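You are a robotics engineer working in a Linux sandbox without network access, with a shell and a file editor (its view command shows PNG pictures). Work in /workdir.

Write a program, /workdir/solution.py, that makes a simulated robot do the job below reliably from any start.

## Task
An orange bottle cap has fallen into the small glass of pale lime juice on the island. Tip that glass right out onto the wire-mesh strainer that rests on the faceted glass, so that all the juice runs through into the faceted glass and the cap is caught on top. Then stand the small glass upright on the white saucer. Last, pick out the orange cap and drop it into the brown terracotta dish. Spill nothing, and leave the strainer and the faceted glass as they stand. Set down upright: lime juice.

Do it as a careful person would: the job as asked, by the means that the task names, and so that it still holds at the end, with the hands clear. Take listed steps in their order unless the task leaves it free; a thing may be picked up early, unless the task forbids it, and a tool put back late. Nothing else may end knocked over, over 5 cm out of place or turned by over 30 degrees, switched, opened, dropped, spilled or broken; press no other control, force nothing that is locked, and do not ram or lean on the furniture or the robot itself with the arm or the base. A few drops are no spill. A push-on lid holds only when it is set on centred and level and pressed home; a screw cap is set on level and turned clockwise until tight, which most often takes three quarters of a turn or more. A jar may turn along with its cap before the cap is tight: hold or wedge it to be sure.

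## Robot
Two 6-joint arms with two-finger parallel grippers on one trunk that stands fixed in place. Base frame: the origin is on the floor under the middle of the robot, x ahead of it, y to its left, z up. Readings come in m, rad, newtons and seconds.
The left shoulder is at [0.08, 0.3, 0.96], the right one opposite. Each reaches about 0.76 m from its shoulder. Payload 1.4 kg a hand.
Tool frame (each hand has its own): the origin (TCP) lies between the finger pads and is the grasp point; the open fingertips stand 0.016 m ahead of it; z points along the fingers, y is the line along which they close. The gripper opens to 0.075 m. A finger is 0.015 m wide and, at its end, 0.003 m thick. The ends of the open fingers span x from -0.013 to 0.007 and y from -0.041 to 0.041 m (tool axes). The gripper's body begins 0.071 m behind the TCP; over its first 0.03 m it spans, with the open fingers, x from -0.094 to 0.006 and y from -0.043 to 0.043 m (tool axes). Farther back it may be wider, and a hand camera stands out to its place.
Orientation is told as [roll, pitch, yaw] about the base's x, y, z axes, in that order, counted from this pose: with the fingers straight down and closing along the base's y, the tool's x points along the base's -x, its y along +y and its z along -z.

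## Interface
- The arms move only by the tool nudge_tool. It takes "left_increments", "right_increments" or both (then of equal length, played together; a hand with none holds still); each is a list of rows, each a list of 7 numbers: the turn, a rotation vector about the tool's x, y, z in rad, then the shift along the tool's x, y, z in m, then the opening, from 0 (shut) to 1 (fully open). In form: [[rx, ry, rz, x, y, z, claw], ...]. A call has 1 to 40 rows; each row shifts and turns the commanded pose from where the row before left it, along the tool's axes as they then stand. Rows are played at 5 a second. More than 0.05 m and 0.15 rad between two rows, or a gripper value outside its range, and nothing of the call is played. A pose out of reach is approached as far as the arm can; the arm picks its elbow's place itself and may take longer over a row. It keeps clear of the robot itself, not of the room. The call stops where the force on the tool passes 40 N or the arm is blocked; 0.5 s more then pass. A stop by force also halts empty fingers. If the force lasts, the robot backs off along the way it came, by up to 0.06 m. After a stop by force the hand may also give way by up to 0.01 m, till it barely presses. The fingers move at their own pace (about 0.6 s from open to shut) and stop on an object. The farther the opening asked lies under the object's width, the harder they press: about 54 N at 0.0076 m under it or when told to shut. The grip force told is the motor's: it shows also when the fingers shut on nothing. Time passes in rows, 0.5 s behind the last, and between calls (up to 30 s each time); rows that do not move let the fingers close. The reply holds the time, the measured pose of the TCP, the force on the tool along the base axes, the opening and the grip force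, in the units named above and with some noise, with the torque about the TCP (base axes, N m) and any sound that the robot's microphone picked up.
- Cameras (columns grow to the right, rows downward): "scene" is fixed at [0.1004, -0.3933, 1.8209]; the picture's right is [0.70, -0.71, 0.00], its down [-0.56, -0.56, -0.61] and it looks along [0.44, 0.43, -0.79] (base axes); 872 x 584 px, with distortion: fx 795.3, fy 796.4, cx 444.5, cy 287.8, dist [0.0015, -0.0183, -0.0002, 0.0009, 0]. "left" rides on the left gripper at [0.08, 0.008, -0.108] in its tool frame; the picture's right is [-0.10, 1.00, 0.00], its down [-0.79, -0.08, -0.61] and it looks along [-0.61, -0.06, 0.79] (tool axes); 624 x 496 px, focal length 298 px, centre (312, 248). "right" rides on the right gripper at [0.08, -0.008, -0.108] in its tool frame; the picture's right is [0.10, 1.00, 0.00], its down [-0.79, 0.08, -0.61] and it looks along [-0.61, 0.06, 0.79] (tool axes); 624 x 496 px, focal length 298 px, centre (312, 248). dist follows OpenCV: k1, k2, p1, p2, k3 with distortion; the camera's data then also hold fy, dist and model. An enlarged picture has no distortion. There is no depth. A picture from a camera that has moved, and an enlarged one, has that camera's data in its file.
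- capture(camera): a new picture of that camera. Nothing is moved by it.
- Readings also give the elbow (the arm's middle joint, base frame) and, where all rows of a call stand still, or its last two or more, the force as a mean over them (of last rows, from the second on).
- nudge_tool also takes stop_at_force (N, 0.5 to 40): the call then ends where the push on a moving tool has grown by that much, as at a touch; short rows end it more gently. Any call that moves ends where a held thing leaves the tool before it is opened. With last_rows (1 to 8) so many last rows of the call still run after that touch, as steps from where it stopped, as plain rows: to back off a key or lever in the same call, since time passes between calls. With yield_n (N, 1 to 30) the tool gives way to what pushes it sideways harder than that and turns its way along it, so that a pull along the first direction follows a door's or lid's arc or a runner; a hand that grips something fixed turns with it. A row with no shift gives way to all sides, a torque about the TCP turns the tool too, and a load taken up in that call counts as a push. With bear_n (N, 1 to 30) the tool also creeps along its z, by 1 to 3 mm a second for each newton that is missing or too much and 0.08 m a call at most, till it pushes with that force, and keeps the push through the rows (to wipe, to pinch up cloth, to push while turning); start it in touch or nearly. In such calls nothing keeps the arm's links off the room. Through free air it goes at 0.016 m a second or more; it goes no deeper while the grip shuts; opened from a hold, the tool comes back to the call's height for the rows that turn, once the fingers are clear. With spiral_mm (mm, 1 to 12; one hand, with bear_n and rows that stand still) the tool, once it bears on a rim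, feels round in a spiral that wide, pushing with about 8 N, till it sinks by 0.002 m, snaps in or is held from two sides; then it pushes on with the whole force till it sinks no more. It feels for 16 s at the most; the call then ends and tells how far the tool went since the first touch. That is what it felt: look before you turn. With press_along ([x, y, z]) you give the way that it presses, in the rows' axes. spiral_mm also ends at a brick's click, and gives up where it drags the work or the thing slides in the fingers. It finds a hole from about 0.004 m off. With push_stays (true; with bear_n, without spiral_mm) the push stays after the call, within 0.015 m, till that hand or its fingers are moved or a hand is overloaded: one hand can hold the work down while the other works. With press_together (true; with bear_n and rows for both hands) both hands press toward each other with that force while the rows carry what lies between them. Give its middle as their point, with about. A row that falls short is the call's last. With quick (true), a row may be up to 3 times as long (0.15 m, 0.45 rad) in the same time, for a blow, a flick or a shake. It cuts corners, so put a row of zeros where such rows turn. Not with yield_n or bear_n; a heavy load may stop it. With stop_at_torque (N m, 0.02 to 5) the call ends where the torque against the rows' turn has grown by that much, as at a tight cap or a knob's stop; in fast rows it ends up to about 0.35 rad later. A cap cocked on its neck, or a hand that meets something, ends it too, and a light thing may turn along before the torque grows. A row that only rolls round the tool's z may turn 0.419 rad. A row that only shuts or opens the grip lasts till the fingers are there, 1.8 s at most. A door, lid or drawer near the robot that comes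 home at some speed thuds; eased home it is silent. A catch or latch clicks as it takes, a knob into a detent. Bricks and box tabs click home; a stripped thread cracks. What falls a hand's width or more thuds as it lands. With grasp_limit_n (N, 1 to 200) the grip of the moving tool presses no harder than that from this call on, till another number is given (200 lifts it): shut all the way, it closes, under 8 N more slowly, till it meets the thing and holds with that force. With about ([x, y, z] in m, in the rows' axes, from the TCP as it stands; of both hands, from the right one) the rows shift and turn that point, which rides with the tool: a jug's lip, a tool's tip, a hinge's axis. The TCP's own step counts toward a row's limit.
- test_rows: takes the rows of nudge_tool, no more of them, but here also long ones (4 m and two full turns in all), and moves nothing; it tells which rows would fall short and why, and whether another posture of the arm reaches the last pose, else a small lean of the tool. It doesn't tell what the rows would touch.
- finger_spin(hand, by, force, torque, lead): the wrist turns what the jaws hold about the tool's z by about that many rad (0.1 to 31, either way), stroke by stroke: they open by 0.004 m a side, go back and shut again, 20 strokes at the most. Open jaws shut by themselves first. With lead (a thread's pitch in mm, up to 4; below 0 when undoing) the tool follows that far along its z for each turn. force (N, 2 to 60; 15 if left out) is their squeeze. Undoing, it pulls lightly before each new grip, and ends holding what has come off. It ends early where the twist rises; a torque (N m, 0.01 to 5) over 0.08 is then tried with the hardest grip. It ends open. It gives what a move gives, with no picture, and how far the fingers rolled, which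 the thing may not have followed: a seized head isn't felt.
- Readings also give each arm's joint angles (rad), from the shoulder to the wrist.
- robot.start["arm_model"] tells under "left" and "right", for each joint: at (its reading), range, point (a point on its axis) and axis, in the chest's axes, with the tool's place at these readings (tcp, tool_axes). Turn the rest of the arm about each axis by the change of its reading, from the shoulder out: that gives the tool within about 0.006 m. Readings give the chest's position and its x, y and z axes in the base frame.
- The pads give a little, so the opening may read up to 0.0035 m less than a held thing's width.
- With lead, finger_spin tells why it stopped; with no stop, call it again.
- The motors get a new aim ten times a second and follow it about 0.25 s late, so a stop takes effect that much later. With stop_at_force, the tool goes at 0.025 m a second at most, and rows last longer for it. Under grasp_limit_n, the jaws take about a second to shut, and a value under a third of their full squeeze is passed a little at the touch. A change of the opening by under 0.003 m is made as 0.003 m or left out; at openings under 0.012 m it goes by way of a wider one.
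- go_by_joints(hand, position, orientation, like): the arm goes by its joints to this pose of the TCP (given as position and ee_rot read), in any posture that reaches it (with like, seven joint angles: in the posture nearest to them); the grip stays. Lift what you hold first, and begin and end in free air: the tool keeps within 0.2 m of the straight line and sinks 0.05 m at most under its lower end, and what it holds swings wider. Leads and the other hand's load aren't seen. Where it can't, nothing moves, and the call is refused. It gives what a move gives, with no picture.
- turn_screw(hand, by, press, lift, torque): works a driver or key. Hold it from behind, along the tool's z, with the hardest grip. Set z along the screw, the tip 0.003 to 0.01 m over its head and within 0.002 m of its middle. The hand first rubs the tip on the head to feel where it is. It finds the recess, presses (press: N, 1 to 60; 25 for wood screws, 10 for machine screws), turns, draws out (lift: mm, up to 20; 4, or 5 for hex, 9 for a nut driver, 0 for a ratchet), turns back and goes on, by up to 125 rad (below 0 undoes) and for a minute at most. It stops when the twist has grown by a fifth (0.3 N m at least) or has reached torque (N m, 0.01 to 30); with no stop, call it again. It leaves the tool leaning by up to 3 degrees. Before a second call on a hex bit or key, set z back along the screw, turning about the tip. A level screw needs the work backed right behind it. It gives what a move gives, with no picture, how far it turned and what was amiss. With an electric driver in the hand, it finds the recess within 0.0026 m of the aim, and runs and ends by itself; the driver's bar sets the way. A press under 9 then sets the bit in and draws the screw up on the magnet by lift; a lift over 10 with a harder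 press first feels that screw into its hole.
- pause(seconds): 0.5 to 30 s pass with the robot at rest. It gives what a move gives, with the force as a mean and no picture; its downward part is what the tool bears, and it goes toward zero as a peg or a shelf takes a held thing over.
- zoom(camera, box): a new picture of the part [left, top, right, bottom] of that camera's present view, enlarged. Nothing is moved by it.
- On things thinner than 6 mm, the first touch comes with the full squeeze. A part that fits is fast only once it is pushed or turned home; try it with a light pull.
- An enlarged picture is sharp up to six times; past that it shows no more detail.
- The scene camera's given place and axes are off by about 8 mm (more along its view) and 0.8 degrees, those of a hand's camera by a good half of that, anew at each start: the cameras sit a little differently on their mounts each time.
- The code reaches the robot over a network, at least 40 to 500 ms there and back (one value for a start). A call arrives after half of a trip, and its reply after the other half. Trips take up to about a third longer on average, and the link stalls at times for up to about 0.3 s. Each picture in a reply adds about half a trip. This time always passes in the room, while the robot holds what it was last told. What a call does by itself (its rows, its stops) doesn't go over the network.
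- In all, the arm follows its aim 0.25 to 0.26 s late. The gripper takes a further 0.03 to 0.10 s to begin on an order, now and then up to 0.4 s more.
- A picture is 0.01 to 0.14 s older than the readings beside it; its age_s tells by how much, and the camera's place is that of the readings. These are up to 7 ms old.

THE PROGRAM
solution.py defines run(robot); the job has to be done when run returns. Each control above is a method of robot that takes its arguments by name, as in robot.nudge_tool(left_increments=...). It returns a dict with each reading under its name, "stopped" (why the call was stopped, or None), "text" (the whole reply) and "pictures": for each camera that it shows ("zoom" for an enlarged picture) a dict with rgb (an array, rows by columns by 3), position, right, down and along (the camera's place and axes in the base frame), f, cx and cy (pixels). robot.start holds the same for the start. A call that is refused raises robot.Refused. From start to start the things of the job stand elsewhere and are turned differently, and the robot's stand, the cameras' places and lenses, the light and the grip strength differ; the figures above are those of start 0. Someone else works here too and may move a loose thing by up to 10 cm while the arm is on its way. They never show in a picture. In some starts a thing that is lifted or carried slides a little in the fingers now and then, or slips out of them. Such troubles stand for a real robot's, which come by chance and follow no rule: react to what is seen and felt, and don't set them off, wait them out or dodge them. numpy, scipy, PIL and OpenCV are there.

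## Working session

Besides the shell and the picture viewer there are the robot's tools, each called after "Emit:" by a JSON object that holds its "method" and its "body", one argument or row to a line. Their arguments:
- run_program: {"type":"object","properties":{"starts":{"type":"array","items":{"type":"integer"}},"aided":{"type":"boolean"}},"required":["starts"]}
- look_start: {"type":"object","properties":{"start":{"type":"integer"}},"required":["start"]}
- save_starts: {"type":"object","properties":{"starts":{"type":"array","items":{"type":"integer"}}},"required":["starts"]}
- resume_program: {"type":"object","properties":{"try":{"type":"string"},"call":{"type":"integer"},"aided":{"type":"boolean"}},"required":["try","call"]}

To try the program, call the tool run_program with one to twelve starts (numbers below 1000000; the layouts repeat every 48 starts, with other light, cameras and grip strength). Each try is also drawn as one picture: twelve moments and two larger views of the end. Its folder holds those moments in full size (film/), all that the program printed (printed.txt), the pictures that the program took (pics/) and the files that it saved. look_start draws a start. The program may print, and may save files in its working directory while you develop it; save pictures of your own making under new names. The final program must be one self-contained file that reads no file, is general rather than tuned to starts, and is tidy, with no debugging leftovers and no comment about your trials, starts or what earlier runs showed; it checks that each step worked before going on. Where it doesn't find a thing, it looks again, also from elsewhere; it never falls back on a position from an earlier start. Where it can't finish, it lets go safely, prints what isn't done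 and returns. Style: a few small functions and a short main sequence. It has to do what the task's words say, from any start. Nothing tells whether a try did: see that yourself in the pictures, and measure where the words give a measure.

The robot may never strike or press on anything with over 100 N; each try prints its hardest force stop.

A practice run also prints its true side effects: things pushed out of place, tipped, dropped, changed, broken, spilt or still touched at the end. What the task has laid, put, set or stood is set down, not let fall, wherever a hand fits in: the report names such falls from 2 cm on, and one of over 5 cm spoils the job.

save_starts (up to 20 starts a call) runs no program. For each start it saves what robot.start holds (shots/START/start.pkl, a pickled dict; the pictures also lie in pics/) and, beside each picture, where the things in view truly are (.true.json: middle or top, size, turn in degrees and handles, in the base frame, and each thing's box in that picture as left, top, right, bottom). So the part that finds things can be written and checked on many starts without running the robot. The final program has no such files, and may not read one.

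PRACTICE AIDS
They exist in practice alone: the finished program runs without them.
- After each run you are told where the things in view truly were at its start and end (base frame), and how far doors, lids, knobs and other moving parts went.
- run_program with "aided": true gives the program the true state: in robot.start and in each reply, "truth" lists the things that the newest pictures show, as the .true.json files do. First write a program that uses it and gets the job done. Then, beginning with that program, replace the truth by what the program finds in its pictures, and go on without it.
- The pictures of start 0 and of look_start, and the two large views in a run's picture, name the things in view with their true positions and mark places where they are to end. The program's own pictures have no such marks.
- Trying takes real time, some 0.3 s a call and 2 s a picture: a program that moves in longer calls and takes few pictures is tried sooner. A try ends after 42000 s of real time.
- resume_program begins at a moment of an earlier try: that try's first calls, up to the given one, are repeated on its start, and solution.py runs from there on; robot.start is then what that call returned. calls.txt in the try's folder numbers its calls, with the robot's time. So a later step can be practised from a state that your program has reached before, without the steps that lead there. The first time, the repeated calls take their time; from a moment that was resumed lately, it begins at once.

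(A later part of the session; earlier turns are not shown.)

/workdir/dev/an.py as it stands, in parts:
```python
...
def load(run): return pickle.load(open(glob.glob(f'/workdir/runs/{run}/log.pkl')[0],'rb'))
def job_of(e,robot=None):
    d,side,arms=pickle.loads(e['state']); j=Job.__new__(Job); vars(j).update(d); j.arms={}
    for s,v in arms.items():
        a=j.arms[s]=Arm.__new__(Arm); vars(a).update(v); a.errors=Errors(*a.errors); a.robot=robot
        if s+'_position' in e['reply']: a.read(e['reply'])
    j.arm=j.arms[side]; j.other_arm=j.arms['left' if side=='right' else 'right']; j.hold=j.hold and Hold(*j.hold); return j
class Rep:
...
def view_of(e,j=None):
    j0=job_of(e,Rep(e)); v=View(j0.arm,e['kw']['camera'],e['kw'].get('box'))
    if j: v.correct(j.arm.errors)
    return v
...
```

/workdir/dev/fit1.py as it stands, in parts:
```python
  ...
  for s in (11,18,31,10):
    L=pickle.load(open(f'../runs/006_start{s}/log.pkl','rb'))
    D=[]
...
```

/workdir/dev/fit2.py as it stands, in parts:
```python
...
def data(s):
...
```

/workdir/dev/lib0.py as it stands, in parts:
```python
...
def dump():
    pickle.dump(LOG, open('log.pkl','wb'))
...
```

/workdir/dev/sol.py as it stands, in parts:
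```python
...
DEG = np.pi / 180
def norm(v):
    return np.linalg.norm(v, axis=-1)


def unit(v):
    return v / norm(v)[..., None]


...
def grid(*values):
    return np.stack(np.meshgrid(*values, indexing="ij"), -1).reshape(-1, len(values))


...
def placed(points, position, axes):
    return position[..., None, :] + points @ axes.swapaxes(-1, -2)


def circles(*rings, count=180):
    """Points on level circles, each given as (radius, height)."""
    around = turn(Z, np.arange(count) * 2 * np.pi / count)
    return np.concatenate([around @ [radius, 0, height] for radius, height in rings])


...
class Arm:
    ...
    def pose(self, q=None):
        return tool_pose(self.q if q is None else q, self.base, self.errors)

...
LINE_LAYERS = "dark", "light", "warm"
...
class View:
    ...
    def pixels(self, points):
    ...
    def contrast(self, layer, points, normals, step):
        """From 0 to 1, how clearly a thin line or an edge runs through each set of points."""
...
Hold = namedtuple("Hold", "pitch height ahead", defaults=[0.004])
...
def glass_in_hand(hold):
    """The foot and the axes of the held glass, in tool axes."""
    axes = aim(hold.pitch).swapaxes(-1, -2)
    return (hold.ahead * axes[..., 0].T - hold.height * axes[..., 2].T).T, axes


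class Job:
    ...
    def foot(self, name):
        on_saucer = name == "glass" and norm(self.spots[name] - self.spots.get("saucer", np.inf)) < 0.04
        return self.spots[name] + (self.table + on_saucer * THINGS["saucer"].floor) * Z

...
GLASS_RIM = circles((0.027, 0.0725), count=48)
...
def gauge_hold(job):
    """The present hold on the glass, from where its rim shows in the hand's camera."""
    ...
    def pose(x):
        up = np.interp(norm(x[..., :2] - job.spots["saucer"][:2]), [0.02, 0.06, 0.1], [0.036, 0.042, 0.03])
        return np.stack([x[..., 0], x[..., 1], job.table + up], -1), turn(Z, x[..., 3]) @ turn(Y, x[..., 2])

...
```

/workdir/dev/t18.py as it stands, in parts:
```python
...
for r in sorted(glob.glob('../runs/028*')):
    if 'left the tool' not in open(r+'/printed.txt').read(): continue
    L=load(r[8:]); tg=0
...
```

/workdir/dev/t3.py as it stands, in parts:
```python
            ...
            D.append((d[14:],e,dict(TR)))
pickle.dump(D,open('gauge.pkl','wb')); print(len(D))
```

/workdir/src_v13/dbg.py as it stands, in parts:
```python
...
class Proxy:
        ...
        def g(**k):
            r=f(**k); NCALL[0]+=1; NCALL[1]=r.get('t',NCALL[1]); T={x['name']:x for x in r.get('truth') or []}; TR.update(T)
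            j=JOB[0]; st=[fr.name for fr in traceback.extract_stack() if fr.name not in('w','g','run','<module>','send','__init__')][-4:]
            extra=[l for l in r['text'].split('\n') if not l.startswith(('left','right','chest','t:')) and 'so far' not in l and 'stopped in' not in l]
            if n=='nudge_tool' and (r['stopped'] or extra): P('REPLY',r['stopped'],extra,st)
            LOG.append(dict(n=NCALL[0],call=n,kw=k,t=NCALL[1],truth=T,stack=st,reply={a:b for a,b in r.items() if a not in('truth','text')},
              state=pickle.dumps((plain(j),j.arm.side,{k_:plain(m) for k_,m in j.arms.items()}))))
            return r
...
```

Emit:
{"method": "run_program", "body": {
  "starts": [1185,1186,1175,1176,1177,1178,1179,1180,1181,1182,1183,1184],
  "aided": true
}}

```text
start 1185: the program ran to its end; ended at 187 s after 79 calls; force stops 0; side effects: lime glass is still touched; picture: runs/090_start1185/film.png
truly, at the start (base frame, m): lime juice glass middle [0.515, -0.296, 0.948], turned -96.0 degrees; faceted glass middle [0.639, -0.163, 0.957], turned 82.0 degrees; salt saucer top [0.656, -0.34, 0.918], turned 73.0 degrees; bottle cap middle [0.515, -0.296, 0.929], turned -96.0 degrees; terracotta dish middle [0.606, 0.208, 0.931], turned -164.0 degrees; saucer middle [0.656, -0.34, 0.922], turned 73.0 degrees; tea strainer middle [0.595, -0.181, 1.003], turned 22.0 degrees; top left island unit drawer middle [0.768, 0.461, 0.774], slid to 0.0 (shut 0.0, open 0.475); right middle island unit door middle [0.49, -0.237, 0.504], turned to 0.0 degrees (shut 0.0, open 108.0)
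truly, at the end (base frame, m): lime juice glass middle [0.51, -0.297, 0.961], turned -102.0 degrees; faceted glass middle [0.639, -0.163, 0.957], turned 82.0 degrees; salt saucer top [0.656, -0.34, 0.918], turned 73.0 degrees; bottle cap middle [0.64, -0.169, 0.989], turned 15.0 degrees; terracotta dish middle [0.606, 0.208, 0.931], turned -164.0 degrees; saucer middle [0.656, -0.34, 0.922], turned 73.0 degrees; tea strainer middle [0.595, -0.18, 1.003], turned 22.0 degrees; shaker strainer top middle [0.923, -0.309, 0.949], turned -96.0 degrees; shaker cap middle [0.923, -0.309, 0.997], turned -96.0 degrees; martini glass middle [0.909, -0.483, 0.994], turned 64.0 degrees
truly, parts that move: top left island unit drawer slides from 0 (shut) to 475 (open) mm: 0 at the start, 0 to 0 on the way, 0 at the end; right middle island unit door turns from 0 (shut) to 108 (open) degrees: 0 at the start, 0 to 0 on the way, 0 at the end

start 1186: the program ran to its end; ended at 283 s after 130 calls; force stops 0; side effects: lime glass is still touched; picture: runs/090_start1186/film.png
truly, at the start (base frame, m): lime juice glass middle [0.519, -0.22, 0.958], turned -90.0 degrees; faceted glass middle [0.485, -0.025, 0.967], turned -128.0 degrees; salt saucer top [0.664, -0.142, 0.928], turned 121.0 degrees; bottle cap middle [0.519, -0.22, 0.94], turned -90.0 degrees; terracotta dish middle [0.641, 0.176, 0.942], turned 30.0 degrees; tea strainer middle [0.533, -0.032, 1.014], turned 172.0 degrees; saucer middle [0.664, -0.142, 0.932], turned 121.0 degrees; right middle island unit door middle [0.488, -0.164, 0.515], turned to 0.0 degrees (shut 0.0, open 108.0); left middle island unit door middle [0.489, 0.124, 0.515], turned to 0.0 degrees (shut 0.0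, open 108.0)
truly, at the end (base frame, m): lime juice glass middle [0.524, -0.225, 0.977], turned -93.0 degrees; faceted glass middle [0.485, -0.025, 0.967], turned -128.0 degrees; salt saucer top [0.664, -0.142, 0.928], turned 121.0 degrees; bottle cap middle [0.482, -0.025, 1.0], turned 13.0 degrees; terracotta dish middle [0.641, 0.176, 0.942], turned 30.0 degrees; saucer middle [0.664, -0.142, 0.932], turned 121.0 degrees; tea strainer middle [0.533, -0.031, 1.014], turned 172.0 degrees; shaker strainer top middle [0.926, -0.189, 0.959], turned -90.0 degrees; shaker cap middle [0.926, -0.189, 1.008], turned -90.0 degrees
truly, parts that move: right middle island unit door turns from 0 (shut) to 108 (open) degrees: 0 at the start, 0 to 0 on the way, 0 at the end; left middle island unit door turns from 0 (shut) to 108 (open) degrees: 0 at the start, 0 to 0 on the way, 0 at the end
Trouble: the strainer is out of reach.
Trouble: the glass slid down in the fingers.

start 1175: the program ran to its end; ended at 207 s after 100 calls; force stops 0; side effects: lime glass is still touched; picture: runs/090_start1175/film.png
truly, at the start (base frame, m): lime juice glass middle [0.566, -0.098, 0.966], turned -91.0 degrees; faceted glass middle [0.544, 0.212, 0.975], turned -4.0 degrees; salt saucer top [0.749, -0.053, 0.936], turned -18.0 degrees; bottle cap middle [0.566, -0.098, 0.948], turned -91.0 degrees; terracotta dish middle [0.665, 0.208, 0.95], turned 92.0 degrees; tea strainer middle [0.523, 0.256, 1.021], turned -64.0 degrees; left middle island unit door middle [0.543, 0.246, 0.522], turned to 0.0 degrees (shut 0.0, open 108.0)
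truly, at the end (base frame, m): lime juice glass middle [0.562, -0.098, 0.98], turned -91.0 degrees; faceted glass middle [0.544, 0.212, 0.975], turned -4.0 degrees; salt saucer top [0.749, -0.053, 0.936], turned -18.0 degrees; bottle cap middle [0.546, 0.217, 1.007], turned 178.0 degrees; terracotta dish middle [0.665, 0.208, 0.95], turned 92.0 degrees; saucer middle [0.749, -0.053, 0.94], turned -18.0 degrees; tea strainer middle [0.523, 0.254, 1.021], turned -65.0 degrees; shaker strainer top middle [0.974, -0.075, 0.967], turned -91.0 degrees; shaker cap middle [0.974, -0.075, 1.016], turned -91.0 degrees; martini glass middle [0.975, -0.25, 1.013], turned 69.0 degrees
truly, parts that move: left middle island unit door turns from 0 (shut) to 108 (open) degrees: 0 at the start, 0 to 0 on the way, 0 at the end; right middle island unit door turns from 0 (shut) to 108 (open) degrees: 0 at the start, 0 to 0 on the way, 0 at the end

start 1176: the program ran to its end; ended at 166 s after 77 calls; force stops 0; side effects: lime glass is still touched; picture: runs/090_start1176/film.png
truly, at the start (base frame, m): lime juice glass middle [0.545, -0.276, 0.952], turned -89.0 degrees; faceted glass middle [0.665, -0.055, 0.961], turned 104.0 degrees; salt saucer top [0.693, -0.255, 0.922], turned 165.0 degrees; bottle cap middle [0.545, -0.276, 0.934], turned -89.0 degrees; terracotta dish middle [0.545, 0.193, 0.936], turned 169.0 degrees; saucer middle [0.693, -0.255, 0.926], turned 165.0 degrees; tea strainer middle [0.63, -0.089, 1.008], turned 44.0 degrees; right middle island unit door middle [0.513, -0.22, 0.509], turned to 0.0 degrees (shut 0.0, open 108.0)
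truly, at the end (base frame, m): lime juice glass middle [0.542, -0.276, 0.972], turned -93.0 degrees; faceted glass middle [0.665, -0.055, 0.961], turned 104.0 degrees; salt saucer top [0.693, -0.255, 0.922], turned 165.0 degrees; bottle cap middle [0.665, -0.059, 0.993], turned 38.0 degrees; terracotta dish middle [0.545, 0.193, 0.936], turned 169.0 degrees; saucer middle [0.693, -0.255, 0.926], turned 165.0 degrees; tea strainer middle [0.63, -0.088, 1.008], turned 45.0 degrees; martini glass middle [0.959, -0.414, 0.999], turned 71.0 degrees
truly, parts that move: right middle island unit door turns from 0 (shut) to 108 (open) degrees: 0 at the start, 0 to 0 on the way, 0 at the end

start 1177: the program ran to its end; ended at 150 s after 69 calls; force stops 0; side effects: lime glass is still touched; picture: runs/090_start1177/film.png
truly, at the start (base frame, m): lime juice glass middle [0.533, -0.183, 0.965], turned -96.0 degrees; faceted glass middle [0.529, -0.051, 0.974], turned 33.0 degrees; salt saucer top [0.697, -0.251, 0.935], turned -175.0 degrees; terracotta dish middle [0.647, 0.168, 0.948], turned 125.0 degrees; tea strainer middle [0.486, -0.029, 1.02], turned -27.0 degrees; saucer middle [0.697, -0.251, 0.939], turned -175.0 degrees; left middle island unit door middle [0.54, 0.162, 0.521], turned to 0.0 degrees (shut 0.0, open 108.0)
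truly, at the end (base frame, m): lime juice glass middle [0.53, -0.185, 0.982], turned -94.0 degrees; faceted glass middle [0.529, -0.051, 0.974], turned 33.0 degrees; salt saucer top [0.697, -0.251, 0.935], turned -175.0 degrees; bottle cap middle [0.533, -0.056, 1.006], turned -146.0 degrees; terracotta dish middle [0.647, 0.168, 0.948], turned 125.0 degrees; tea strainer middle [0.486, -0.029, 1.02], turned -28.0 degrees; saucer middle [0.697, -0.251, 0.939], turned -175.0 degrees; shaker strainer top middle [0.942, -0.195, 0.966], turned -96.0 degrees; shaker cap middle [0.942, -0.195, 1.014], turned -96.0 degrees; martini glass middle [0.928, -0.369, 1.011], turned 64.0 degrees
truly, parts that move: left middle island unit door turns from 0 (shut) to 108 (open) degrees: 0 at the start, 0 to 0 on the way, 0 at the end; right middle island unit door turns from 0 (shut) to 108 (open) degrees: 0 at the start, 0 to 0 on the way, 0 at the end; right island unit drawer slides from 0 (shut) to 475 (open) mm: 0 at the start, 0 to 0 on the way, 0 at the end

start 1178: the program ran to its end; ended at 207 s after 97 calls; force stops 0; side effects: lime glass is still touched; picture: runs/090_start1178/film.png
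truly, at the start (base frame, m): lime juice glass middle [0.566, -0.125, 0.952], turned -90.0 degrees; faceted glass middle [0.651, 0.14, 0.961], turned -63.0 degrees; salt saucer top [0.725, -0.262, 0.922], turned 72.0 degrees; bottle cap middle [0.566, -0.125, 0.934], turned -90.0 degrees; terracotta dish middle [0.565, 0.341, 0.936], turned -84.0 degrees; tea strainer middle [0.677, 0.181, 1.008], turned -123.0 degrees; saucer middle [0.725, -0.262, 0.926], turned 72.0 degrees; right island unit drawer middle [0.731, -0.507, 0.779], slid to 0.0 (shut 0.0, open 0.475); left middle island unit door middle [0.538, 0.219, 0.509], turned to 0.0 degrees (shut 0.0, open 108.0)
truly, at the end (base frame, m): lime juice glass middle [0.562, -0.125, 0.969], turned -91.0 degrees; faceted glass middle [0.651, 0.14, 0.961], turned -63.0 degrees; salt saucer top [0.725, -0.262, 0.922], turned 72.0 degrees; bottle cap middle [0.653, 0.142, 0.994], turned 12.0 degrees; terracotta dish middle [0.565, 0.341, 0.936], turned -84.0 degrees; saucer middle [0.725, -0.262, 0.926], turned 72.0 degrees; tea strainer middle [0.678, 0.182, 1.008], turned -123.0 degrees; shaker strainer top middle [0.974, -0.096, 0.953], turned -90.0 degrees; shaker cap middle [0.974, -0.096, 1.002], turned -90.0 degrees; martini glass middle [0.978, -0.27, 0.999], turned 70.0 degrees
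truly, parts that move: right island unit drawer slides from 0 (shut) to 475 (open) mm: 0 at the start, 0 to 0 on the way, 0 at the end; left middle island unit door turns from 0 (shut) to 108 (open) degrees: 0 at the start, 0 to 0 on the way, 0 at the end

start 1179: the program ran to its end; ended at 161 s after 70 calls; force stops 0; side effects: lime glass is still touched; picture: runs/090_start1179/film.png
truly, at the start (base frame, m): lime juice glass middle [0.479, -0.2, 0.962], turned -87.0 degrees; faceted glass middle [0.43, 0.097, 0.971], turned 22.0 degrees; salt saucer top [0.639, -0.264, 0.932], turned -164.0 degrees; terracotta dish middle [0.582, 0.113, 0.945], turned -21.0 degrees; saucer middle [0.639, -0.264, 0.936], turned -164.0 degrees; tea strainer middle [0.391, 0.127, 1.017], turned -38.0 degrees; right middle island unit door middle [0.445, -0.146, 0.518], turned to 0.0 degrees (shut 0.0, open 108.0)
truly, at the end (base frame, m): lime juice glass middle [0.475, -0.202, 0.98], turned -87.0 degrees; faceted glass middle [0.43, 0.097, 0.971], turned 22.0 degrees; salt saucer top [0.639, -0.264, 0.932], turned -164.0 degrees; bottle cap middle [0.425, 0.101, 1.003], turned 40.0 degrees; terracotta dish middle [0.582, 0.113, 0.945], turned -21.0 degrees; saucer middle [0.639, -0.264, 0.936], turned -164.0 degrees; tea strainer middle [0.391, 0.127, 1.017], turned -38.0 degrees; shaker strainer top middle [0.884, -0.145, 0.963], turned -87.0 degrees; shaker cap middle [0.884, -0.146, 1.011], turned -87.0 degrees; martini glass middle [0.898, -0.319, 1.008], turned 73.0 degrees
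truly, parts that move: right middle island unit door turns from 0 (shut) to 108 (open) degrees: 0 at the start, 0 to 0 on the way, 0 at the end

start 1180: the program ran to its end; ended at 153 s after 69 calls; force stops 0; side effects: lime glass is still touched; picture: runs/090_start1180/film.png
truly, at the start (base frame, m): lime juice glass middle [0.567, -0.148, 0.965], turned -87.0 degrees; faceted glass middle [0.663, 0.021, 0.974], turned 28.0 degrees; salt saucer top [0.7, -0.274, 0.935], turned 0.0 degrees; terracotta dish middle [0.58, 0.177, 0.949], turned -142.0 degrees; saucer middle [0.7, -0.274, 0.939], turned 0.0 degrees; right island unit drawer middle [0.754, -0.519, 0.792], slid to 0.0 (shut 0.0, open 0.475); tea strainer middle [0.622, 0.047, 1.021], turned -32.0 degrees; left middle island unit door middle [0.518, 0.194, 0.522], turned to 0.0 degrees (shut 0.0, open 108.0); right middle island unit door middle [0.533, -0.094, 0.522], turned to 0.0 degrees (shut 0.0, open 108.0)
truly, at the end (base frame, m): lime juice glass middle [0.565, -0.15, 0.985], turned -87.0 degrees; faceted glass middle [0.663, 0.021, 0.974], turned 28.0 degrees; salt saucer top [0.7, -0.274, 0.935], turned 0.0 degrees; bottle cap middle [0.664, 0.018, 1.006], turned 22.0 degrees; terracotta dish middle [0.58, 0.177, 0.949], turned -142.0 degrees; saucer middle [0.7, -0.274, 0.939], turned 0.0 degrees; tea strainer middle [0.622, 0.048, 1.021], turned -32.0 degrees; shaker strainer top middle [0.972, -0.094, 0.966], turned -87.0 degrees; shaker cap middle [0.972, -0.095, 1.015], turned -87.0 degrees; martini glass middle [0.986, -0.268, 1.012], turned 73.0 degrees
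truly, parts that move: right island unit drawer slides from 0 (shut) to 475 (open) mm: 0 at the start, 0 to 0 on the way, 0 at the end; left middle island unit door turns from 0 (shut) to 108 (open) degrees: 0 at the start, 0 to 0 on the way, 0 at the end; right middle island unit door turns from 0 (shut) to 108 (open) degrees: 0 at the start, 0 to 0 on the way, 0 at the end

start 1181: the program ran to its end; ended at 314 s after 165 calls; force stops 0; side effects: lime glass is still touched; picture: runs/090_start1181/film.png
truly, at the start (base frame, m): lime juice glass middle [0.543, -0.256, 0.954], turned -96.0 degrees; faceted glass middle [0.558, 0.092, 0.963], turned -96.0 degrees; salt saucer top [0.711, -0.242, 0.924], turned 40.0 degrees; terracotta dish middle [0.723, 0.165, 0.938], turned 136.0 degrees; tea strainer middle [0.602, 0.111, 1.009], turned -156.0 degrees; saucer middle [0.711, -0.242, 0.928], turned 40.0 degrees; right middle island unit door middle [0.518, -0.197, 0.51], turned to 0.0 degrees (shut 0.0, open 108.0)
truly, at the end (base frame, m): lime juice glass middle [0.533, -0.263, 0.965], turned -97.0 degrees; faceted glass middle [0.558, 0.092, 0.963], turned -96.0 degrees; salt saucer top [0.711, -0.242, 0.924], turned 40.0 degrees; bottle cap middle [0.555, 0.085, 0.995], turned -130.0 degrees; terracotta dish middle [0.723, 0.165, 0.938], turned 136.0 degrees; saucer middle [0.711, -0.242, 0.928], turned 40.0 degrees; tea strainer middle [0.602, 0.11, 1.009], turned -155.0 degrees; shaker strainer top middle [0.952, -0.267, 0.955], turned -96.0 degrees; shaker cap middle [0.952, -0.267, 1.004], turned -96.0 degrees; martini glass middle [0.938, -0.441, 1.001], turned 64.0 degrees
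truly, parts that move: right middle island unit door turns from 0 (shut) to 108 (open) degrees: 0 at the start, 0 to 0 on the way, 0 at the end; right island unit drawer slides from 0 (shut) to 475 (open) mm: 0 at the start, 0 to 0 on the way, 0 at the end
Trouble: the strainer is out of reach.
Trouble: the strainer is out of reach.

start 1182: the program ran to its end; ended at 159 s after 72 calls; force stops 0; side effects: lime glass is still touched; picture: runs/090_start1182/film.png
truly, at the start (base frame, m): lime juice glass middle [0.47, -0.232, 0.951], turned -89.0 degrees; faceted glass middle [0.419, 0.053, 0.96], turned -57.0 degrees; salt saucer top [0.645, -0.252, 0.921], turned -21.0 degrees; terracotta dish middle [0.439, 0.243, 0.934], turned -124.0 degrees; saucer middle [0.645, -0.252, 0.925], turned -21.0 degrees; tea strainer middle [0.44, 0.096, 1.006], turned -117.0 degrees; top left island unit drawer middle [0.623, 0.551, 0.777], slid to 0.0 (shut 0.0, open 0.475); right middle island unit door middle [0.438, -0.177, 0.507], turned to 0.0 degrees (shut 0.0, open 108.0)
truly, at the end (base frame, m): lime juice glass middle [0.468, -0.234, 0.961], turned -93.0 degrees; faceted glass middle [0.419, 0.053, 0.96], turned -57.0 degrees; salt saucer top [0.645, -0.252, 0.921], turned -21.0 degrees; bottle cap middle [0.419, 0.06, 0.992], turned -75.0 degrees; terracotta dish middle [0.439, 0.243, 0.934], turned -124.0 degrees; saucer middle [0.645, -0.252, 0.925], turned -21.0 degrees; tea strainer middle [0.443, 0.095, 1.006], turned -116.0 degrees; shaker strainer top middle [0.877, -0.192, 0.952], turned -89.0 degrees; shaker cap middle [0.877, -0.192, 1.0], turned -89.0 degrees; martini glass middle [0.885, -0.366, 0.997], turned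 71.0 degrees
truly, parts that move: top left island unit drawer slides from 0 (shut) to 475 (open) mm: 0 at the start, 0 to 0 on the way, 0 at the end; right middle island unit door turns from 0 (shut) to 108 (open) degrees: 0 at the start, 0 to 0 on the way, 0 at the end

start 1183: the program ran to its end; ended at 555 s after 248 calls; force stops 0; side effects: lime glass tipped; spilled 33 ml or g; something was spilt; picture: runs/090_start1183/film.png
truly, at the start (base frame, m): lime juice glass middle [0.536, -0.225, 0.953], turned -85.0 degrees; faceted glass middle [0.498, -0.045, 0.962], turned -36.0 degrees; salt saucer top [0.699, -0.171, 0.923], turned 31.0 degrees; terracotta dish middle [0.593, 0.257, 0.936], turned -163.0 degrees; tea strainer middle [0.503, 0.003, 1.008], turned -96.0 degrees; saucer middle [0.699, -0.171, 0.927], turned 31.0 degrees; top left island unit drawer middle [0.635, 0.566, 0.779], slid to 0.0 (shut 0.0, open 0.475); right middle island unit door middle [0.5, -0.172, 0.509], turned to 0.0 degrees (shut 0.0, open 108.0)
truly, at the end (base frame, m): lime juice glass middle [0.582, -0.186, 0.946], turned -111.0 degrees; faceted glass middle [0.498, -0.045, 0.962], turned -36.0 degrees; salt saucer top [0.699, -0.171, 0.923], turned 31.0 degrees; terracotta dish middle [0.593, 0.257, 0.936], turned -163.0 degrees
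truly, parts that move: top left island unit drawer slides from 0 (shut) to 475 (open) mm: 0 at the start, 0 to 0 on the way, 0 at the end; right middle island unit door turns from 0 (shut) to 108 (open) degrees: 0 at the start, 0 to 0 on the way, 0 at the end; right island unit drawer slides from 0 (shut) to 475 (open) mm: 0 at the start, 0 to 0 on the way, 0 at the end
Trouble: stopped in row 6 (right hand): the held thing left the tool; the commanded pose is now the measured one.
Trouble: the glass is nowhere to be seen.
Trouble: the glass is nowhere to be seen.
Trouble: the glass cannot be taken in a suitable hold.
Trouble: the glass cannot be taken in a suitable hold.
Trouble: the glass cannot be taken in a suitable hold.
Trouble: the glass cannot be taken in a suitable hold.
Trouble: the glass cannot be taken in a suitable hold.
Not done: strain the juice.

start 1184: the program ran to its end; ended at 256 s after 119 calls; force stops 0; side effects: lime glass is still touched; picture: runs/090_start1184/film.png
truly, at the start (base frame, m): lime juice glass middle [0.497, -0.229, 0.965], turned -93.0 degrees; faceted glass middle [0.455, -0.027, 0.974], turned -89.0 degrees; salt saucer top [0.634, -0.137, 0.935], turned -94.0 degrees; bottle cap middle [0.497, -0.229, 0.946], turned -93.0 degrees; terracotta dish middle [0.477, 0.287, 0.948], turned 125.0 degrees; tea strainer middle [0.497, -0.002, 1.02], turned -149.0 degrees; saucer middle [0.634, -0.137, 0.939], turned -94.0 degrees; right middle island unit door middle [0.468, -0.172, 0.521], turned to 0.0 degrees (shut 0.0, open 108.0); left middle island unit door middle [0.482, 0.116, 0.521], turned to 0.0 degrees (shut 0.0, open 108.0)
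truly, at the end (base frame, m): lime juice glass middle [0.493, -0.231, 0.988], turned -93.0 degrees; faceted glass middle [0.455, -0.027, 0.974], turned -89.0 degrees; salt saucer top [0.634, -0.137, 0.935], turned -94.0 degrees; bottle cap middle [0.458, -0.031, 1.006], turned -21.0 degrees; terracotta dish middle [0.477, 0.287, 0.948], turned 125.0 degrees; saucer middle [0.634, -0.137, 0.939], turned -94.0 degrees; tea strainer middle [0.497, -0.002, 1.02], turned -150.0 degrees; shaker strainer top middle [0.905, -0.215, 0.966], turned -93.0 degrees; shaker cap middle [0.905, -0.215, 1.014], turned -93.0 degrees; martini glass middle [0.902, -0.389, 1.011], turned 67.0 degrees
truly, parts that move: right middle island unit door turns from 0 (shut) to 108 (open) degrees: 0 at the start, 0 to 0 on the way, 0 at the end; left middle island unit door turns from 0 (shut) to 108 (open) degrees: 0 at the start, 0 to 0 on the way, 0 at the end
```

```bash
cd /workdir/dev; grep -v "adjust\|search" ../runs/090_start1183/dbg.txt | head -30 | cut -c1-260; python3 an.py 090_start1183 35 70; grep -h "Trouble\|TROUBLE\|REPLY" ../runs/090_start1186/dbg.txt | cut -c1-200;  grep -l "left the tool" ../runs/*/printed.txt | wc -l; grep -l "left the tool" ../runs/*/printed.txt | sed 's#../runs/##; s#/printed.txt##' | tr '\n' ' '; echo; grep -l "slid down" ../runs/*/printed.txt | sed 's#../runs/##; s#/printed.txt##' | tr '\n' ' '
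```

```text
[30 63s] calibrate ('right', '[  1.2   3.1  -2.5   7.9  23.3  -2.8  -1.4  -8.7   0.   -4.1   3.8   1.2  -0.5  -8.6  -2.    9.7  -1.3  -0.1 -15.7  11.8   5.6]', '0.9168 edge 0.089 4 hdl 83')
[33 73s] pour_rank 0
[33 73s] pour_rank 0
[33 73s] pour_rank 0
[37 81s] still_there glass True
[46 96s] take_glass (10, 0.0584)
[49 103s] REPLY stopped in row 6 (right hand): the held thing left the tool; the commanded pose is now the measured one [] ['poise', 'approach', 'travel', 'play']
[49 103s] strain_juice TROUBLE stopped in row 6 (right hand): the held thing left the tool; the commanded pose is now the measured one
[54 116s] recover None
[88 198s] recover None
[122 281s] recover None
[149 344s] pour_rank 10
[149 344s] pour_rank 10
[149 344s] pour_rank 10
[149 344s] strain_juice TROUBLE the glass cannot be taken in a suitable hold
[154 359s] recover None
[185 427s] calibrate ('right', '[  2.9  -0.6  -4.4  12.8  24.4  -0.5  -1.5  -6.7   0.   -3.9   3.    1.4  -3.   -9.2  -3.8  11.1   0.1   3.1 -15.7  15.    5. ]', '0.9169 edge 0.365 4 hdl 83')
[196 453s] pour_rank 10
[196 453s] pour_rank 10
[196 453s] pour_rank 10
[196 453s] strain_juice TROUBLE the glass cannot be taken in a suitable hold
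[202 467s] recover None
[212 483s] pour_rank 10
[212 483s] pour_rank 10
[212 483s] pour_rank 10
[212 483s] strain_juice TROUBLE the glass cannot be taken in a suitable hold
[218 497s] recover None
[226 511s] pour_rank 10
[226 511s] pour_rank 10
[226 511s] pour_rank 10
35 81s settle/play w75.0 G [  38 -180   36] tilt 0
38 83s follow/play w75.0 G [  38 -180   36] tilt 0
39 84s follow/play w75.0 G [  38 -180   36] tilt 0
40 86s follow/play w75.0 G [  38 -180   36] tilt 0
41 88s follow/play w75.0 G [  38 -180   36] tilt 0
42 90s take_g/grip w58.8 G [  38 -180   36] tilt 0
43 92s take_g/grip w58.8 G [  38 -180   36] tilt 0
44 94s take_g/play w58.4 G [  28 -183   36] tilt 0 err [ -1   0 -12] -2
45 95s settle/play w58.4 G [  32 -182   39] tilt 1 err [ -1   0 -12] 0
46 96s settle/play w58.4 G [  32 -181   41] tilt 1 err [ -1   1 -12] 0
47 99s travel/play w58.4 G [  23 -126   40] tilt 2 err [  0  -1 -13] 2
48 100s settle/play w58.4 G [  23 -125   41] tilt 2 err [ -1  -1 -13] 2
49 103s travel/play w54.5 G [  84 -141   29] tilt 91 err [ 53 -19 -90] 88
50 105s attemp/recove w54.5 G [  84 -141   29] tilt 91 err [ 53 -19 -90] 88
51 107s recove/grip w66.4 G [  84 -141   29] tilt 91
52 109s recove/play w66.4 G [  84 -141   29] tilt 91
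53 110s recove/grip w75.0 G [  84 -141   29] tilt 91
54 116s travel/play w75.0 G [  84 -141   29] tilt 91
59 126s travel/play w75.0 G [  84 -141   29] tilt 91
60 127s settle/play w75.0 G [  84 -141   29] tilt 91
62 134s travel/play w75.0 G [  84 -141   29] tilt 91
66 142s travel/play w75.0 G [  84 -141   29] tilt 91
68 152s travel/play w75.0 G [  84 -141   29] tilt 91
69 154s travel/play w75.0 G [  84 -141   29] tilt 91
[64 133s] strain_juice TROUBLE the strainer is out of reach
[71 150s] strain_juice TROUBLE the glass slid down in the fingers
47
018_start9 021_start12 021_start28 021_start29 021_start36 021_start44 022_start44 023_start28 025_start43 027_start50 027_start55 028_start55 028_start63 028_start66 033_start55 033_start66 037_start1005 037_start1007 037_start1009 048_start1005 048_start1007 048_start1008 049_start20 050_start1012 051_start1025 051_start1033 052_start1025 053_start1040 055_start1040 058_start1055 062_start1061 062_start1068 063_start1080 065_start1102 071_start1080 071_start1110 072_start1100 072_start1113 072_start1120 074_start1100 074_start1113 075_start1157 075_start1161 077_start1161 079_start1170 080_start1186 090_start1183 
051_start1025 051_start1028 051_start1029 053_start1040 053_start1042 058_start1055 058_start1056 062_start1058 062_start1063 063_start1071 063_start1075 063_start1076 064_start1092 065_start1093 065_start1097 065_start1100 067_start1093 071_start1058 071_start1080 071_start1100 072_start1093 073_start1117 073_start1124 073_start1131 074_start1075 075_start1158 080_start1185 080_start1186 090_start1186 
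```

```bash
cd /workdir/dev; grep -H "gauge_hold" ../runs/090*/dbg.txt | sed 's#../runs/090_start##; s#/dbg.txt##'; cat > t20.py <<'EOF'
from an import *
import glob
from PIL import Image
D=[]
for f in sorted(glob.glob('../runs/09*/log.pkl')):
    run=f.split('/')[2]; L=load(run); TR={}
    for e in L:
        TR.update(e['truth'])
        if e['call']=='zoom' and any('gauge' in s for s in e['stack']) and 'lime juice glass' in TR: D.append((run,e,dict(TR)))
pickle.dump(D,open('gauge.pkl','wb')); print(len(D)); print(D[0][2]['lime juice glass'])
ims=[]
for run,e,TR in D[:12]:
    j=job_of(e); v=view_of(e); im=v.data['rgb'].copy()
    pts=placed(placed(GLASS_RIM,*glass_in_hand(j.hold)),*j.arm.pose())
    for p in v.pixels(pts)[::2]: cv2.circle(im,tuple(map(int,p)),2,(255,0,0),-1)
    cv2.putText(im,run[-4:],(5,25),0,0.9,(0,0,255),2); ims.append(cv2.resize(im,(468,372)))
while len(ims)%4: ims.append(0*ims[0])
Image.fromarray(np.vstack([np.hstack(ims[i:i+4]) for i in range(0,len(ims),4)])).save('g.png')
EOF
python3 t20.py
```

```text
1175:[82 154s] gauge_hold 7 29 4 (was 10 33) fit [-7.  3.] 42 true [-3.  1.] 40
1176:[54 111s] gauge_hold 7 27 6 (was 10 33) fit [-9.  5.] 41 true [-4.  2.] 39
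1176:[61 120s] gauge_hold 6 27 6 (was 7 27) fit [-9.  5.] 39 true [-4.  3.] 38
1177:[53 101s] gauge_hold 9 34 1 (was 10 33) fit [-2.  0.] 39 true [-3.  1.] 39
1178:[80 157s] gauge_hold 10 32 3 (was 10 33) fit [-5.  2.] 39 true [-5.  1.] 40
1179:[54 109s] gauge_hold 7 30 2 (was 10 33) fit [-6.  1.] 41 true [-4.  2.] 41
1180:[53 108s] gauge_hold 2 29 2 (was 5 33) fit [-7.  1.] 40 true [-5.  1.] 40
1181:[59 108s] gauge_hold 16 40 1 (was 10 33) fit [4. 2.] 35 true [3. 6.] 38
1181:[102 183s] gauge_hold 14 41 -2 (was 10 33) fit [ 5. -1.] 36 true [0. 5.] 39
1181:[139 255s] gauge_hold 12 42 1 (was 10 33) fit [5. 3.] 38 true [6. 6.] 38
1181:[148 266s] gauge_hold 11 41 1 (was 12 42) fit [5. 2.] 40 true [5. 5.] 39
1182:[55 106s] gauge_hold 9 34 6 (was 10 33) fit [-3.  5.] 39 true [-0.  7.] 40
1184:[59 113s] gauge_hold 6 28 4 (was 10 33) fit [-8.  3.] 42 true [-5.  4.] 40
1184:[77 155s] gauge_hold 9 34 0 (was 6 28) fit [-2. -0.] 36 true [-4.  4.] 38
1184:[84 164s] gauge_hold 7 30 3 (was 9 34) fit [-6.  2.] 41 true [-5.  3.] 40
1184:[102 203s] gauge_hold 7 30 3 (was 7 30) fit [-7.  2.] 39 true [-5.  3.] 38
1185:[55 118s] gauge_hold 5 27 0 (was 10 33) fit [-9. -1.] 43 true [-4. -1.] 40
1185:[64 132s] gauge_hold 4 27 -0 (was 5 27) fit [-9. -1.] 39 true [-4. -1.] 37
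1186:[63 129s] gauge_hold 27 47 0 (was 10 33) fit [10.  5.] 27 true [12.  5.] 27
1186:[113 231s] gauge_hold 7 29 2 (was 10 33) fit [-7.  1.] 41 true [-3.  2.] 40
20
{'name': 'lime juice glass', 'centre': [0.545, 0.269, 1.075], 'size': [0.059, 0.058, 0.072], 'yaw': -145.0, 'tilt': 40, 'foot_top_z': [1.02, 1.129]}
```

View /workdir/dev/g.png

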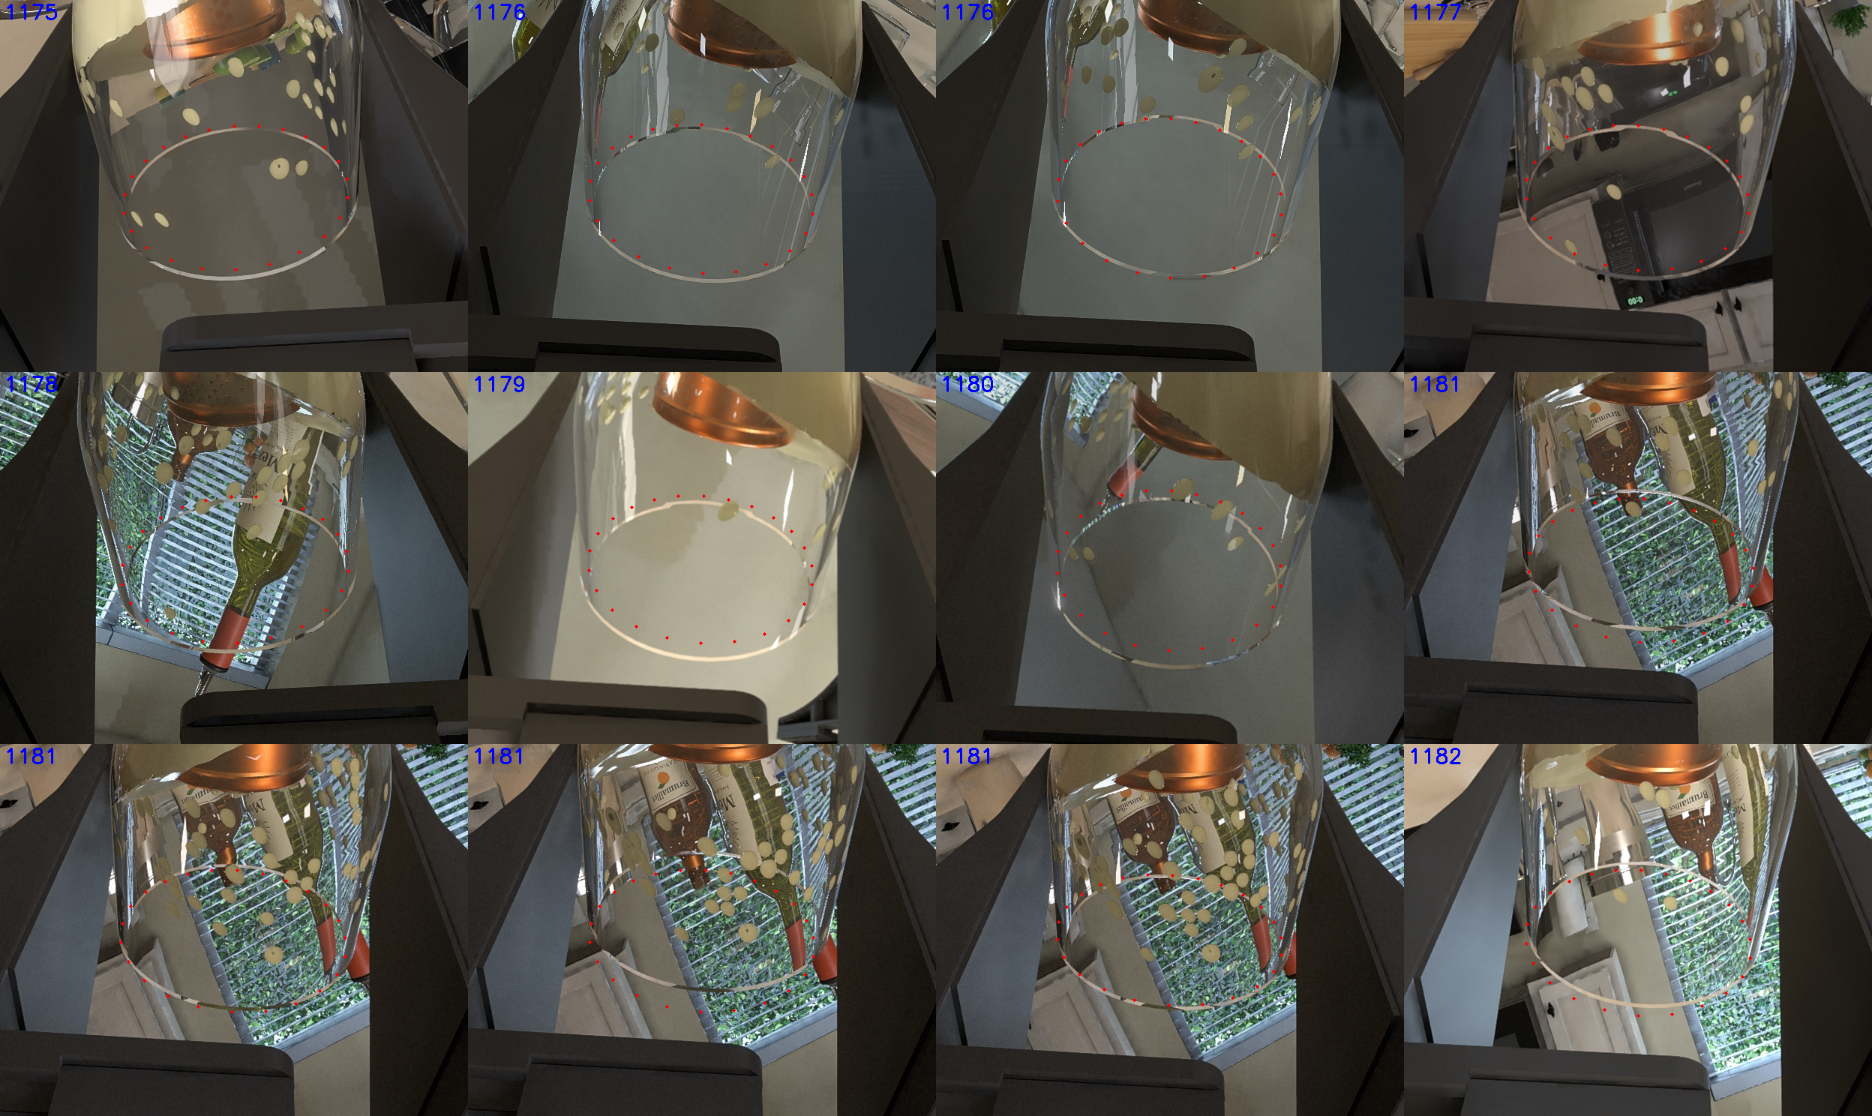

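```bash
cd /workdir/dev; cat > t21.py <<'EOF'
from an import *
import sol
D=pickle.load(open('gauge.pkl','rb'))
for rad in map(float,sys.argv[1:]):
    sol.GLASS_RIM=circles((rad,0.0725),count=48); E=[]
    for run,e,TR in D:
        j=job_of(e,Rep(e)); v=view_of(e)
        class V:
            def __init__(s,*a): pass
            def zoom(s,*a): return v
        sol.View=V; h=sol.gauge_hold(j); sol.View=View
        f,A=glass_in_hand(h); p,R=j.arm.pose(); g=TR['lime juice glass']
        t=(np.array(g['centre'])-TR['faceted glass']['centre']+0.045*Z+j.foot('strainer')-p)@R
        d=(f+0.036*A[:,2]-t)*1e3; E.append([d[0],d[2],np.arccos(R[2]@A[:,2])/DEG-g['tilt'],h.pitch/DEG,h.height*1e3,h.ahead*1e3])
    E=np.array(E); print(rad,'mean',E.mean(0)[:3],'std',E.std(0)[:3]); print(E.T.round(0).astype(int))
EOF
(python3 t21.py 0.027 0.0258 > a.txt &  python3 t21.py 0.0264 0.0261 > b.txt; wait); cat a.txt b.txt
```

```text
0.027 mean [-1.9 -0.9  0.8] std [2.7 2.2 1.5]
[[-5 -5 -5  0  0 -2 -2  1  5 -1  0 -3 -4  2 -1 -2 -5 -5 -2 -4]
 [ 2  2  2 -1  1 -1  1 -4 -6 -3 -3 -1 -1 -4 -1 -1  0  1  1  0]
 [ 2  2  1  0  0  0  1 -2 -2  0  1  0  2 -1  1  1  3  3  0  2]
 [ 7  7  7 10 10  8  3 17 14 12 11 10  7 10  8  8  5  5 28  7]
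 [29 27 27 34 32 30 29 40 41 42 41 34 28 34 30 30 27 27 47 29]
 [ 4  6  6  1  3  2  2  1 -2  1  1  6  4  0  3  3  0  0  0  2]]
0.0258 mean [ 0.6 -3.8  1.8] std [2.4 1.6 1.2]
[[ 0  0  0  4  3  3  4 -4 -3  5 -2  2  1 -2  1 -3  0  0  2  1]
 [-2 -2 -3 -4 -2 -6 -4 -2 -2 -8 -3 -6 -5 -4 -5 -3 -4 -4 -3 -5]
 [ 3  2  2  1  1  0  1  0  0  1  3  0  3  3  2  4  4  3  0  2]
 [ 7  7  6  9  8  8  3 12 11 11  8  9  6  5  7  5  5  4 27  7]
 [33 32 32 37 34 35 35 36 34 46 39 38 32 30 33 29 32 32 49 34]
 [-1  1  0 -4 -1 -4 -3  4  3 -5  2  1 -1  1 -1  1 -5 -5 -4 -3]]
0.0264 mean [-1.5 -1.8  1.7] std [2.5 1.5 1.2]
[[-2 -2 -3  1  3  1  0 -4 -8  2 -4  0 -1 -4  1 -2 -3 -3  1 -2]
 [ 0  0  0 -2 -1 -3 -1 -1  1 -6 -1 -4 -3 -2 -4 -2 -2 -2 -3 -2]
 [ 2  2  1  1  0  0  1  1  4  1  3  0  2  2  1  3  4  3  0  2]
 [ 7  8  7  9 10  8  2 11  5 11  9 10  7  6  8  6  5  4 28  7]
 [32 30 30 34 34 33 31 35 28 43 38 36 30 28 33 29 29 30 49 31]
 [ 1  3  3 -1  0 -1  0  5  6 -1  4  3  1  3  0  2 -2 -3 -4  0]]
0.0261 mean [-0.4 -2.8  1.7] std [2.  1.4 1. ]
[[-1 -1 -1  2  2  1  3 -4 -4  3 -2  0  0 -4  0 -1 -2 -1  0  0]
 [-1 -1 -2 -3 -1 -4 -3 -1 -2 -7 -2 -5 -4 -2 -4 -3 -2 -3 -2 -4]
 [ 2  2  1  1  1  1  1  1  0  1  2  0  2  3  2  3  4  3  0  2]
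 [ 7  7  7  9  8  7  3 11 11 11  9  9  7  5  7  6  5  4 27  7]
 [33 31 31 35 33 33 34 35 33 45 39 37 31 28 32 30 30 31 48 33]
 [ 0  2  2 -2  0 -2 -2  5  4 -3  2  2  0  2  0  1 -3 -4 -3 -2]]
```

```bash
cd /workdir/dev; cat > t22.py <<'EOF'
from an import *
D=pickle.load(open('gauge.pkl','rb'))
def gauge(job,view,rad,w):
    RIM=circles((rad,0.0725),count=48)
    def rim(x):
        foot, axes = glass_in_hand(Hold(*x.T[:3]))
        return placed(placed(RIM, foot + x[..., 3:] * Y, axes), *job.arm.pose())
    expected = np.array([*job.hold, 0])
    best, reach = expected + [[0, 0.011, 0.002, 0]], [0.33, 0.017, 0.012, 0]
    for step in (0.001, 0.0004):
        steps = step * np.array([35, 1, 1, 1])
        tries = np.concatenate(best[:, None] + grid(*map(span, reach, steps)))
        points = rim(tries)
        normals = unit(np.cross(np.gradient(points, axis=1), points - view.place))
        scores = sum(view.contrast(layer, points, normals, step) for layer in LINE_LAYERS)
        o=np.argsort(norm((tries - expected) * w) - scores)
        best, reach = tries[o[:20]], steps
    return Hold(*best[0, :3]),scores[o[0]],best[0,3]
for rad in map(float,sys.argv[1:]):
    E=[]
    for run,e,TR in D:
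        j=job_of(e,Rep(e)); v=view_of(e); j.hold=Hold((5 if '1180' in run else 10)*DEG,0.033)
        h,s,y=gauge(j,v,rad,[0.1,3,5,0]) if rad else (j.hold,0,0)
        f,A=glass_in_hand(h); p,R=j.arm.pose(); g=TR['lime juice glass']
        t=(np.array(g['centre'])-TR['faceted glass']['centre']+0.045*Z+j.foot('strainer')-p)@R
        t=t+0.036*glass_in_hand(Hold(28*DEG if g['tilt']<30 else j.hold.pitch,0))[1][:,2]
        d=(f+0.072*A[:,2]-t)*1e3; f0,A0=glass_in_hand(j.hold)
        E.append([d[0],d[2],d[1],s*100,h.pitch/DEG,norm(f+0.072*A[:,2]-f0-0.072*A0[:,2])*1e3])
    E=np.array(E); print(rad,'mean',E.mean(0),'std',E.std(0)[:3]); print(E.T[[0,1,3,5]].round(0).astype(int))
EOF
(python3 t22.py 0 0.027 0.0273 0.0276 > a.txt &  python3 t22.py 0.0267 0.0264 0.0261 > b.txt; wait); cat a.txt b.txt
```

```text
0.0 mean [-2.3  1.1  0.   0.   9.8  0. ] std [5.  2.9 0.6]
[[ -1   1   0  -1   1   0   2  -6  -4  -9  -9  -4   1   1   1   1   0   0 -19  -1]
 [  3   1   1   2   3   2   3  -2  -2  -2  -1  -3  -1   0   0   0   5   5   9   2]
 [  0   0   0   0   0   0   0   0   0   0   0   0   0   0   0   0   0   0   0   0]
 [  0   0   0   0   0   0   0   0   0   0   0   0   0   0   0   0   0   0   0   0]]
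0.027 mean [-2.4  0.2  0.  58.3  9.5  5.9] std [3.2 3.7 0.6]
[[-5 -6 -5  0  0 -2 -2  2  6  0 -7 -3 -4  2 -4 -2 -6 -5 -2 -4]
 [ 4  4  4  0  1  0  2 -8 -9 -5  3 -1  1 -4  2  0  3  4  1  1]
 [57 57 49 70 63 68 54 56 52 58 56 72 70 53 50 43 65 64 41 68]
 [ 4  7  7  3  2  3  4 10 12  9  4  2  5  4  5  3  6  5 19  3]]
0.0273 mean [-3.2  0.8  0.  58.2  9.8  6.5] std [3.6 4.2 0.6]
[[ -6  -7  -7   0  -1  -4  -3   3   6  -1  -8  -4  -5   1  -3  -3  -6  -7  -2  -6]
 [  5   5   5   0   2   2   3  -9 -10  -3   3   0   2  -3   1   1   4   5   1   3]
 [ 57  57  49  70  63  67  54  56  51  59  56  72  70  52  49  42  65  64  41  68]
 [  6   8   8   2   2   4   4  11  13   8   5   3   6   3   4   4   7   7  19   6]]
0.0276 mean [-3.7  1.3  0.  57.8 10.2  6.5] std [2.9 3.7 0.6]
[[-7 -7 -4 -2 -2 -5 -4  1  4 -3 -4 -5 -6  0 -4 -5 -6 -7 -3 -7]
 [ 6  5  3  1  3  2  4 -7 -9 -2  0  1  3 -2  2  2  4  5  1  4]
 [57 56 48 71 63 67 54 57 51 59 56 72 69 52 48 43 62 63 41 68]
 [ 7  8  5  1  3  5  5  8 11  7  5  4  8  2  5  6  7  7 18  6]]
0.0267 mean [-2.4  0.2  0.  58.2  8.7  5.2] std [2.8 2.4 0.6]
[[-3 -4 -5  2  1 -1 -1 -6 -7  0 -6 -1 -3  4 -3 -4 -4 -4  1 -4]
 [ 3  3  3 -2  0 -1  1  0  2 -5  1 -3  0 -5  1  2  3  2 -2  1]
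 [56 57 49 70 63 68 53 54 51 57 57 72 70 53 50 44 65 64 41 68]
 [ 2  5  5  5  2  3  3  2  5 10  4  2  4  6  4  6  5  4 23  3]]
0.0264 mean [-1.8 -0.3  0.  58.1  8.3  5. ] std [2.5 2.2 0.6]
[[-2 -2 -2  1  3  1 -1 -4 -9  2 -4  0 -2 -4 -2 -3 -3 -3  1 -2]
 [ 2  1  1 -1 -1 -2  1 -2  4 -6  0 -4 -1  1  0  0  2  2 -3  0]
 [56 57 49 69 63 67 53 54 53 58 57 72 70 52 51 45 65 64 41 68]
 [ 1  3  3  4  4  4  3  2  7 12  5  3  2  5  3  4  4  4 24  2]]
0.0261 mean [-1.  -1.1  0.  58.   8.3  4.7] std [2.8 2.4 0.6]
[[ -1  -1  -1   2   2   1   3  -4  -3   3 -10   0   0  -3  -1  -2  -2  -1   0  -1]
 [  1   0   0  -2   0  -2  -2  -2  -2  -8   5  -4  -2   0  -1  -1   1   1  -1  -2]
 [ 56  57  49  68  62  67  53  54  51  58  57  72  70  52  51  45  65  64  40  68]
 [  2   2   2   6   3   4   5   2   1  14   6   4   2   4   2   3   4   4  22   3]]
```

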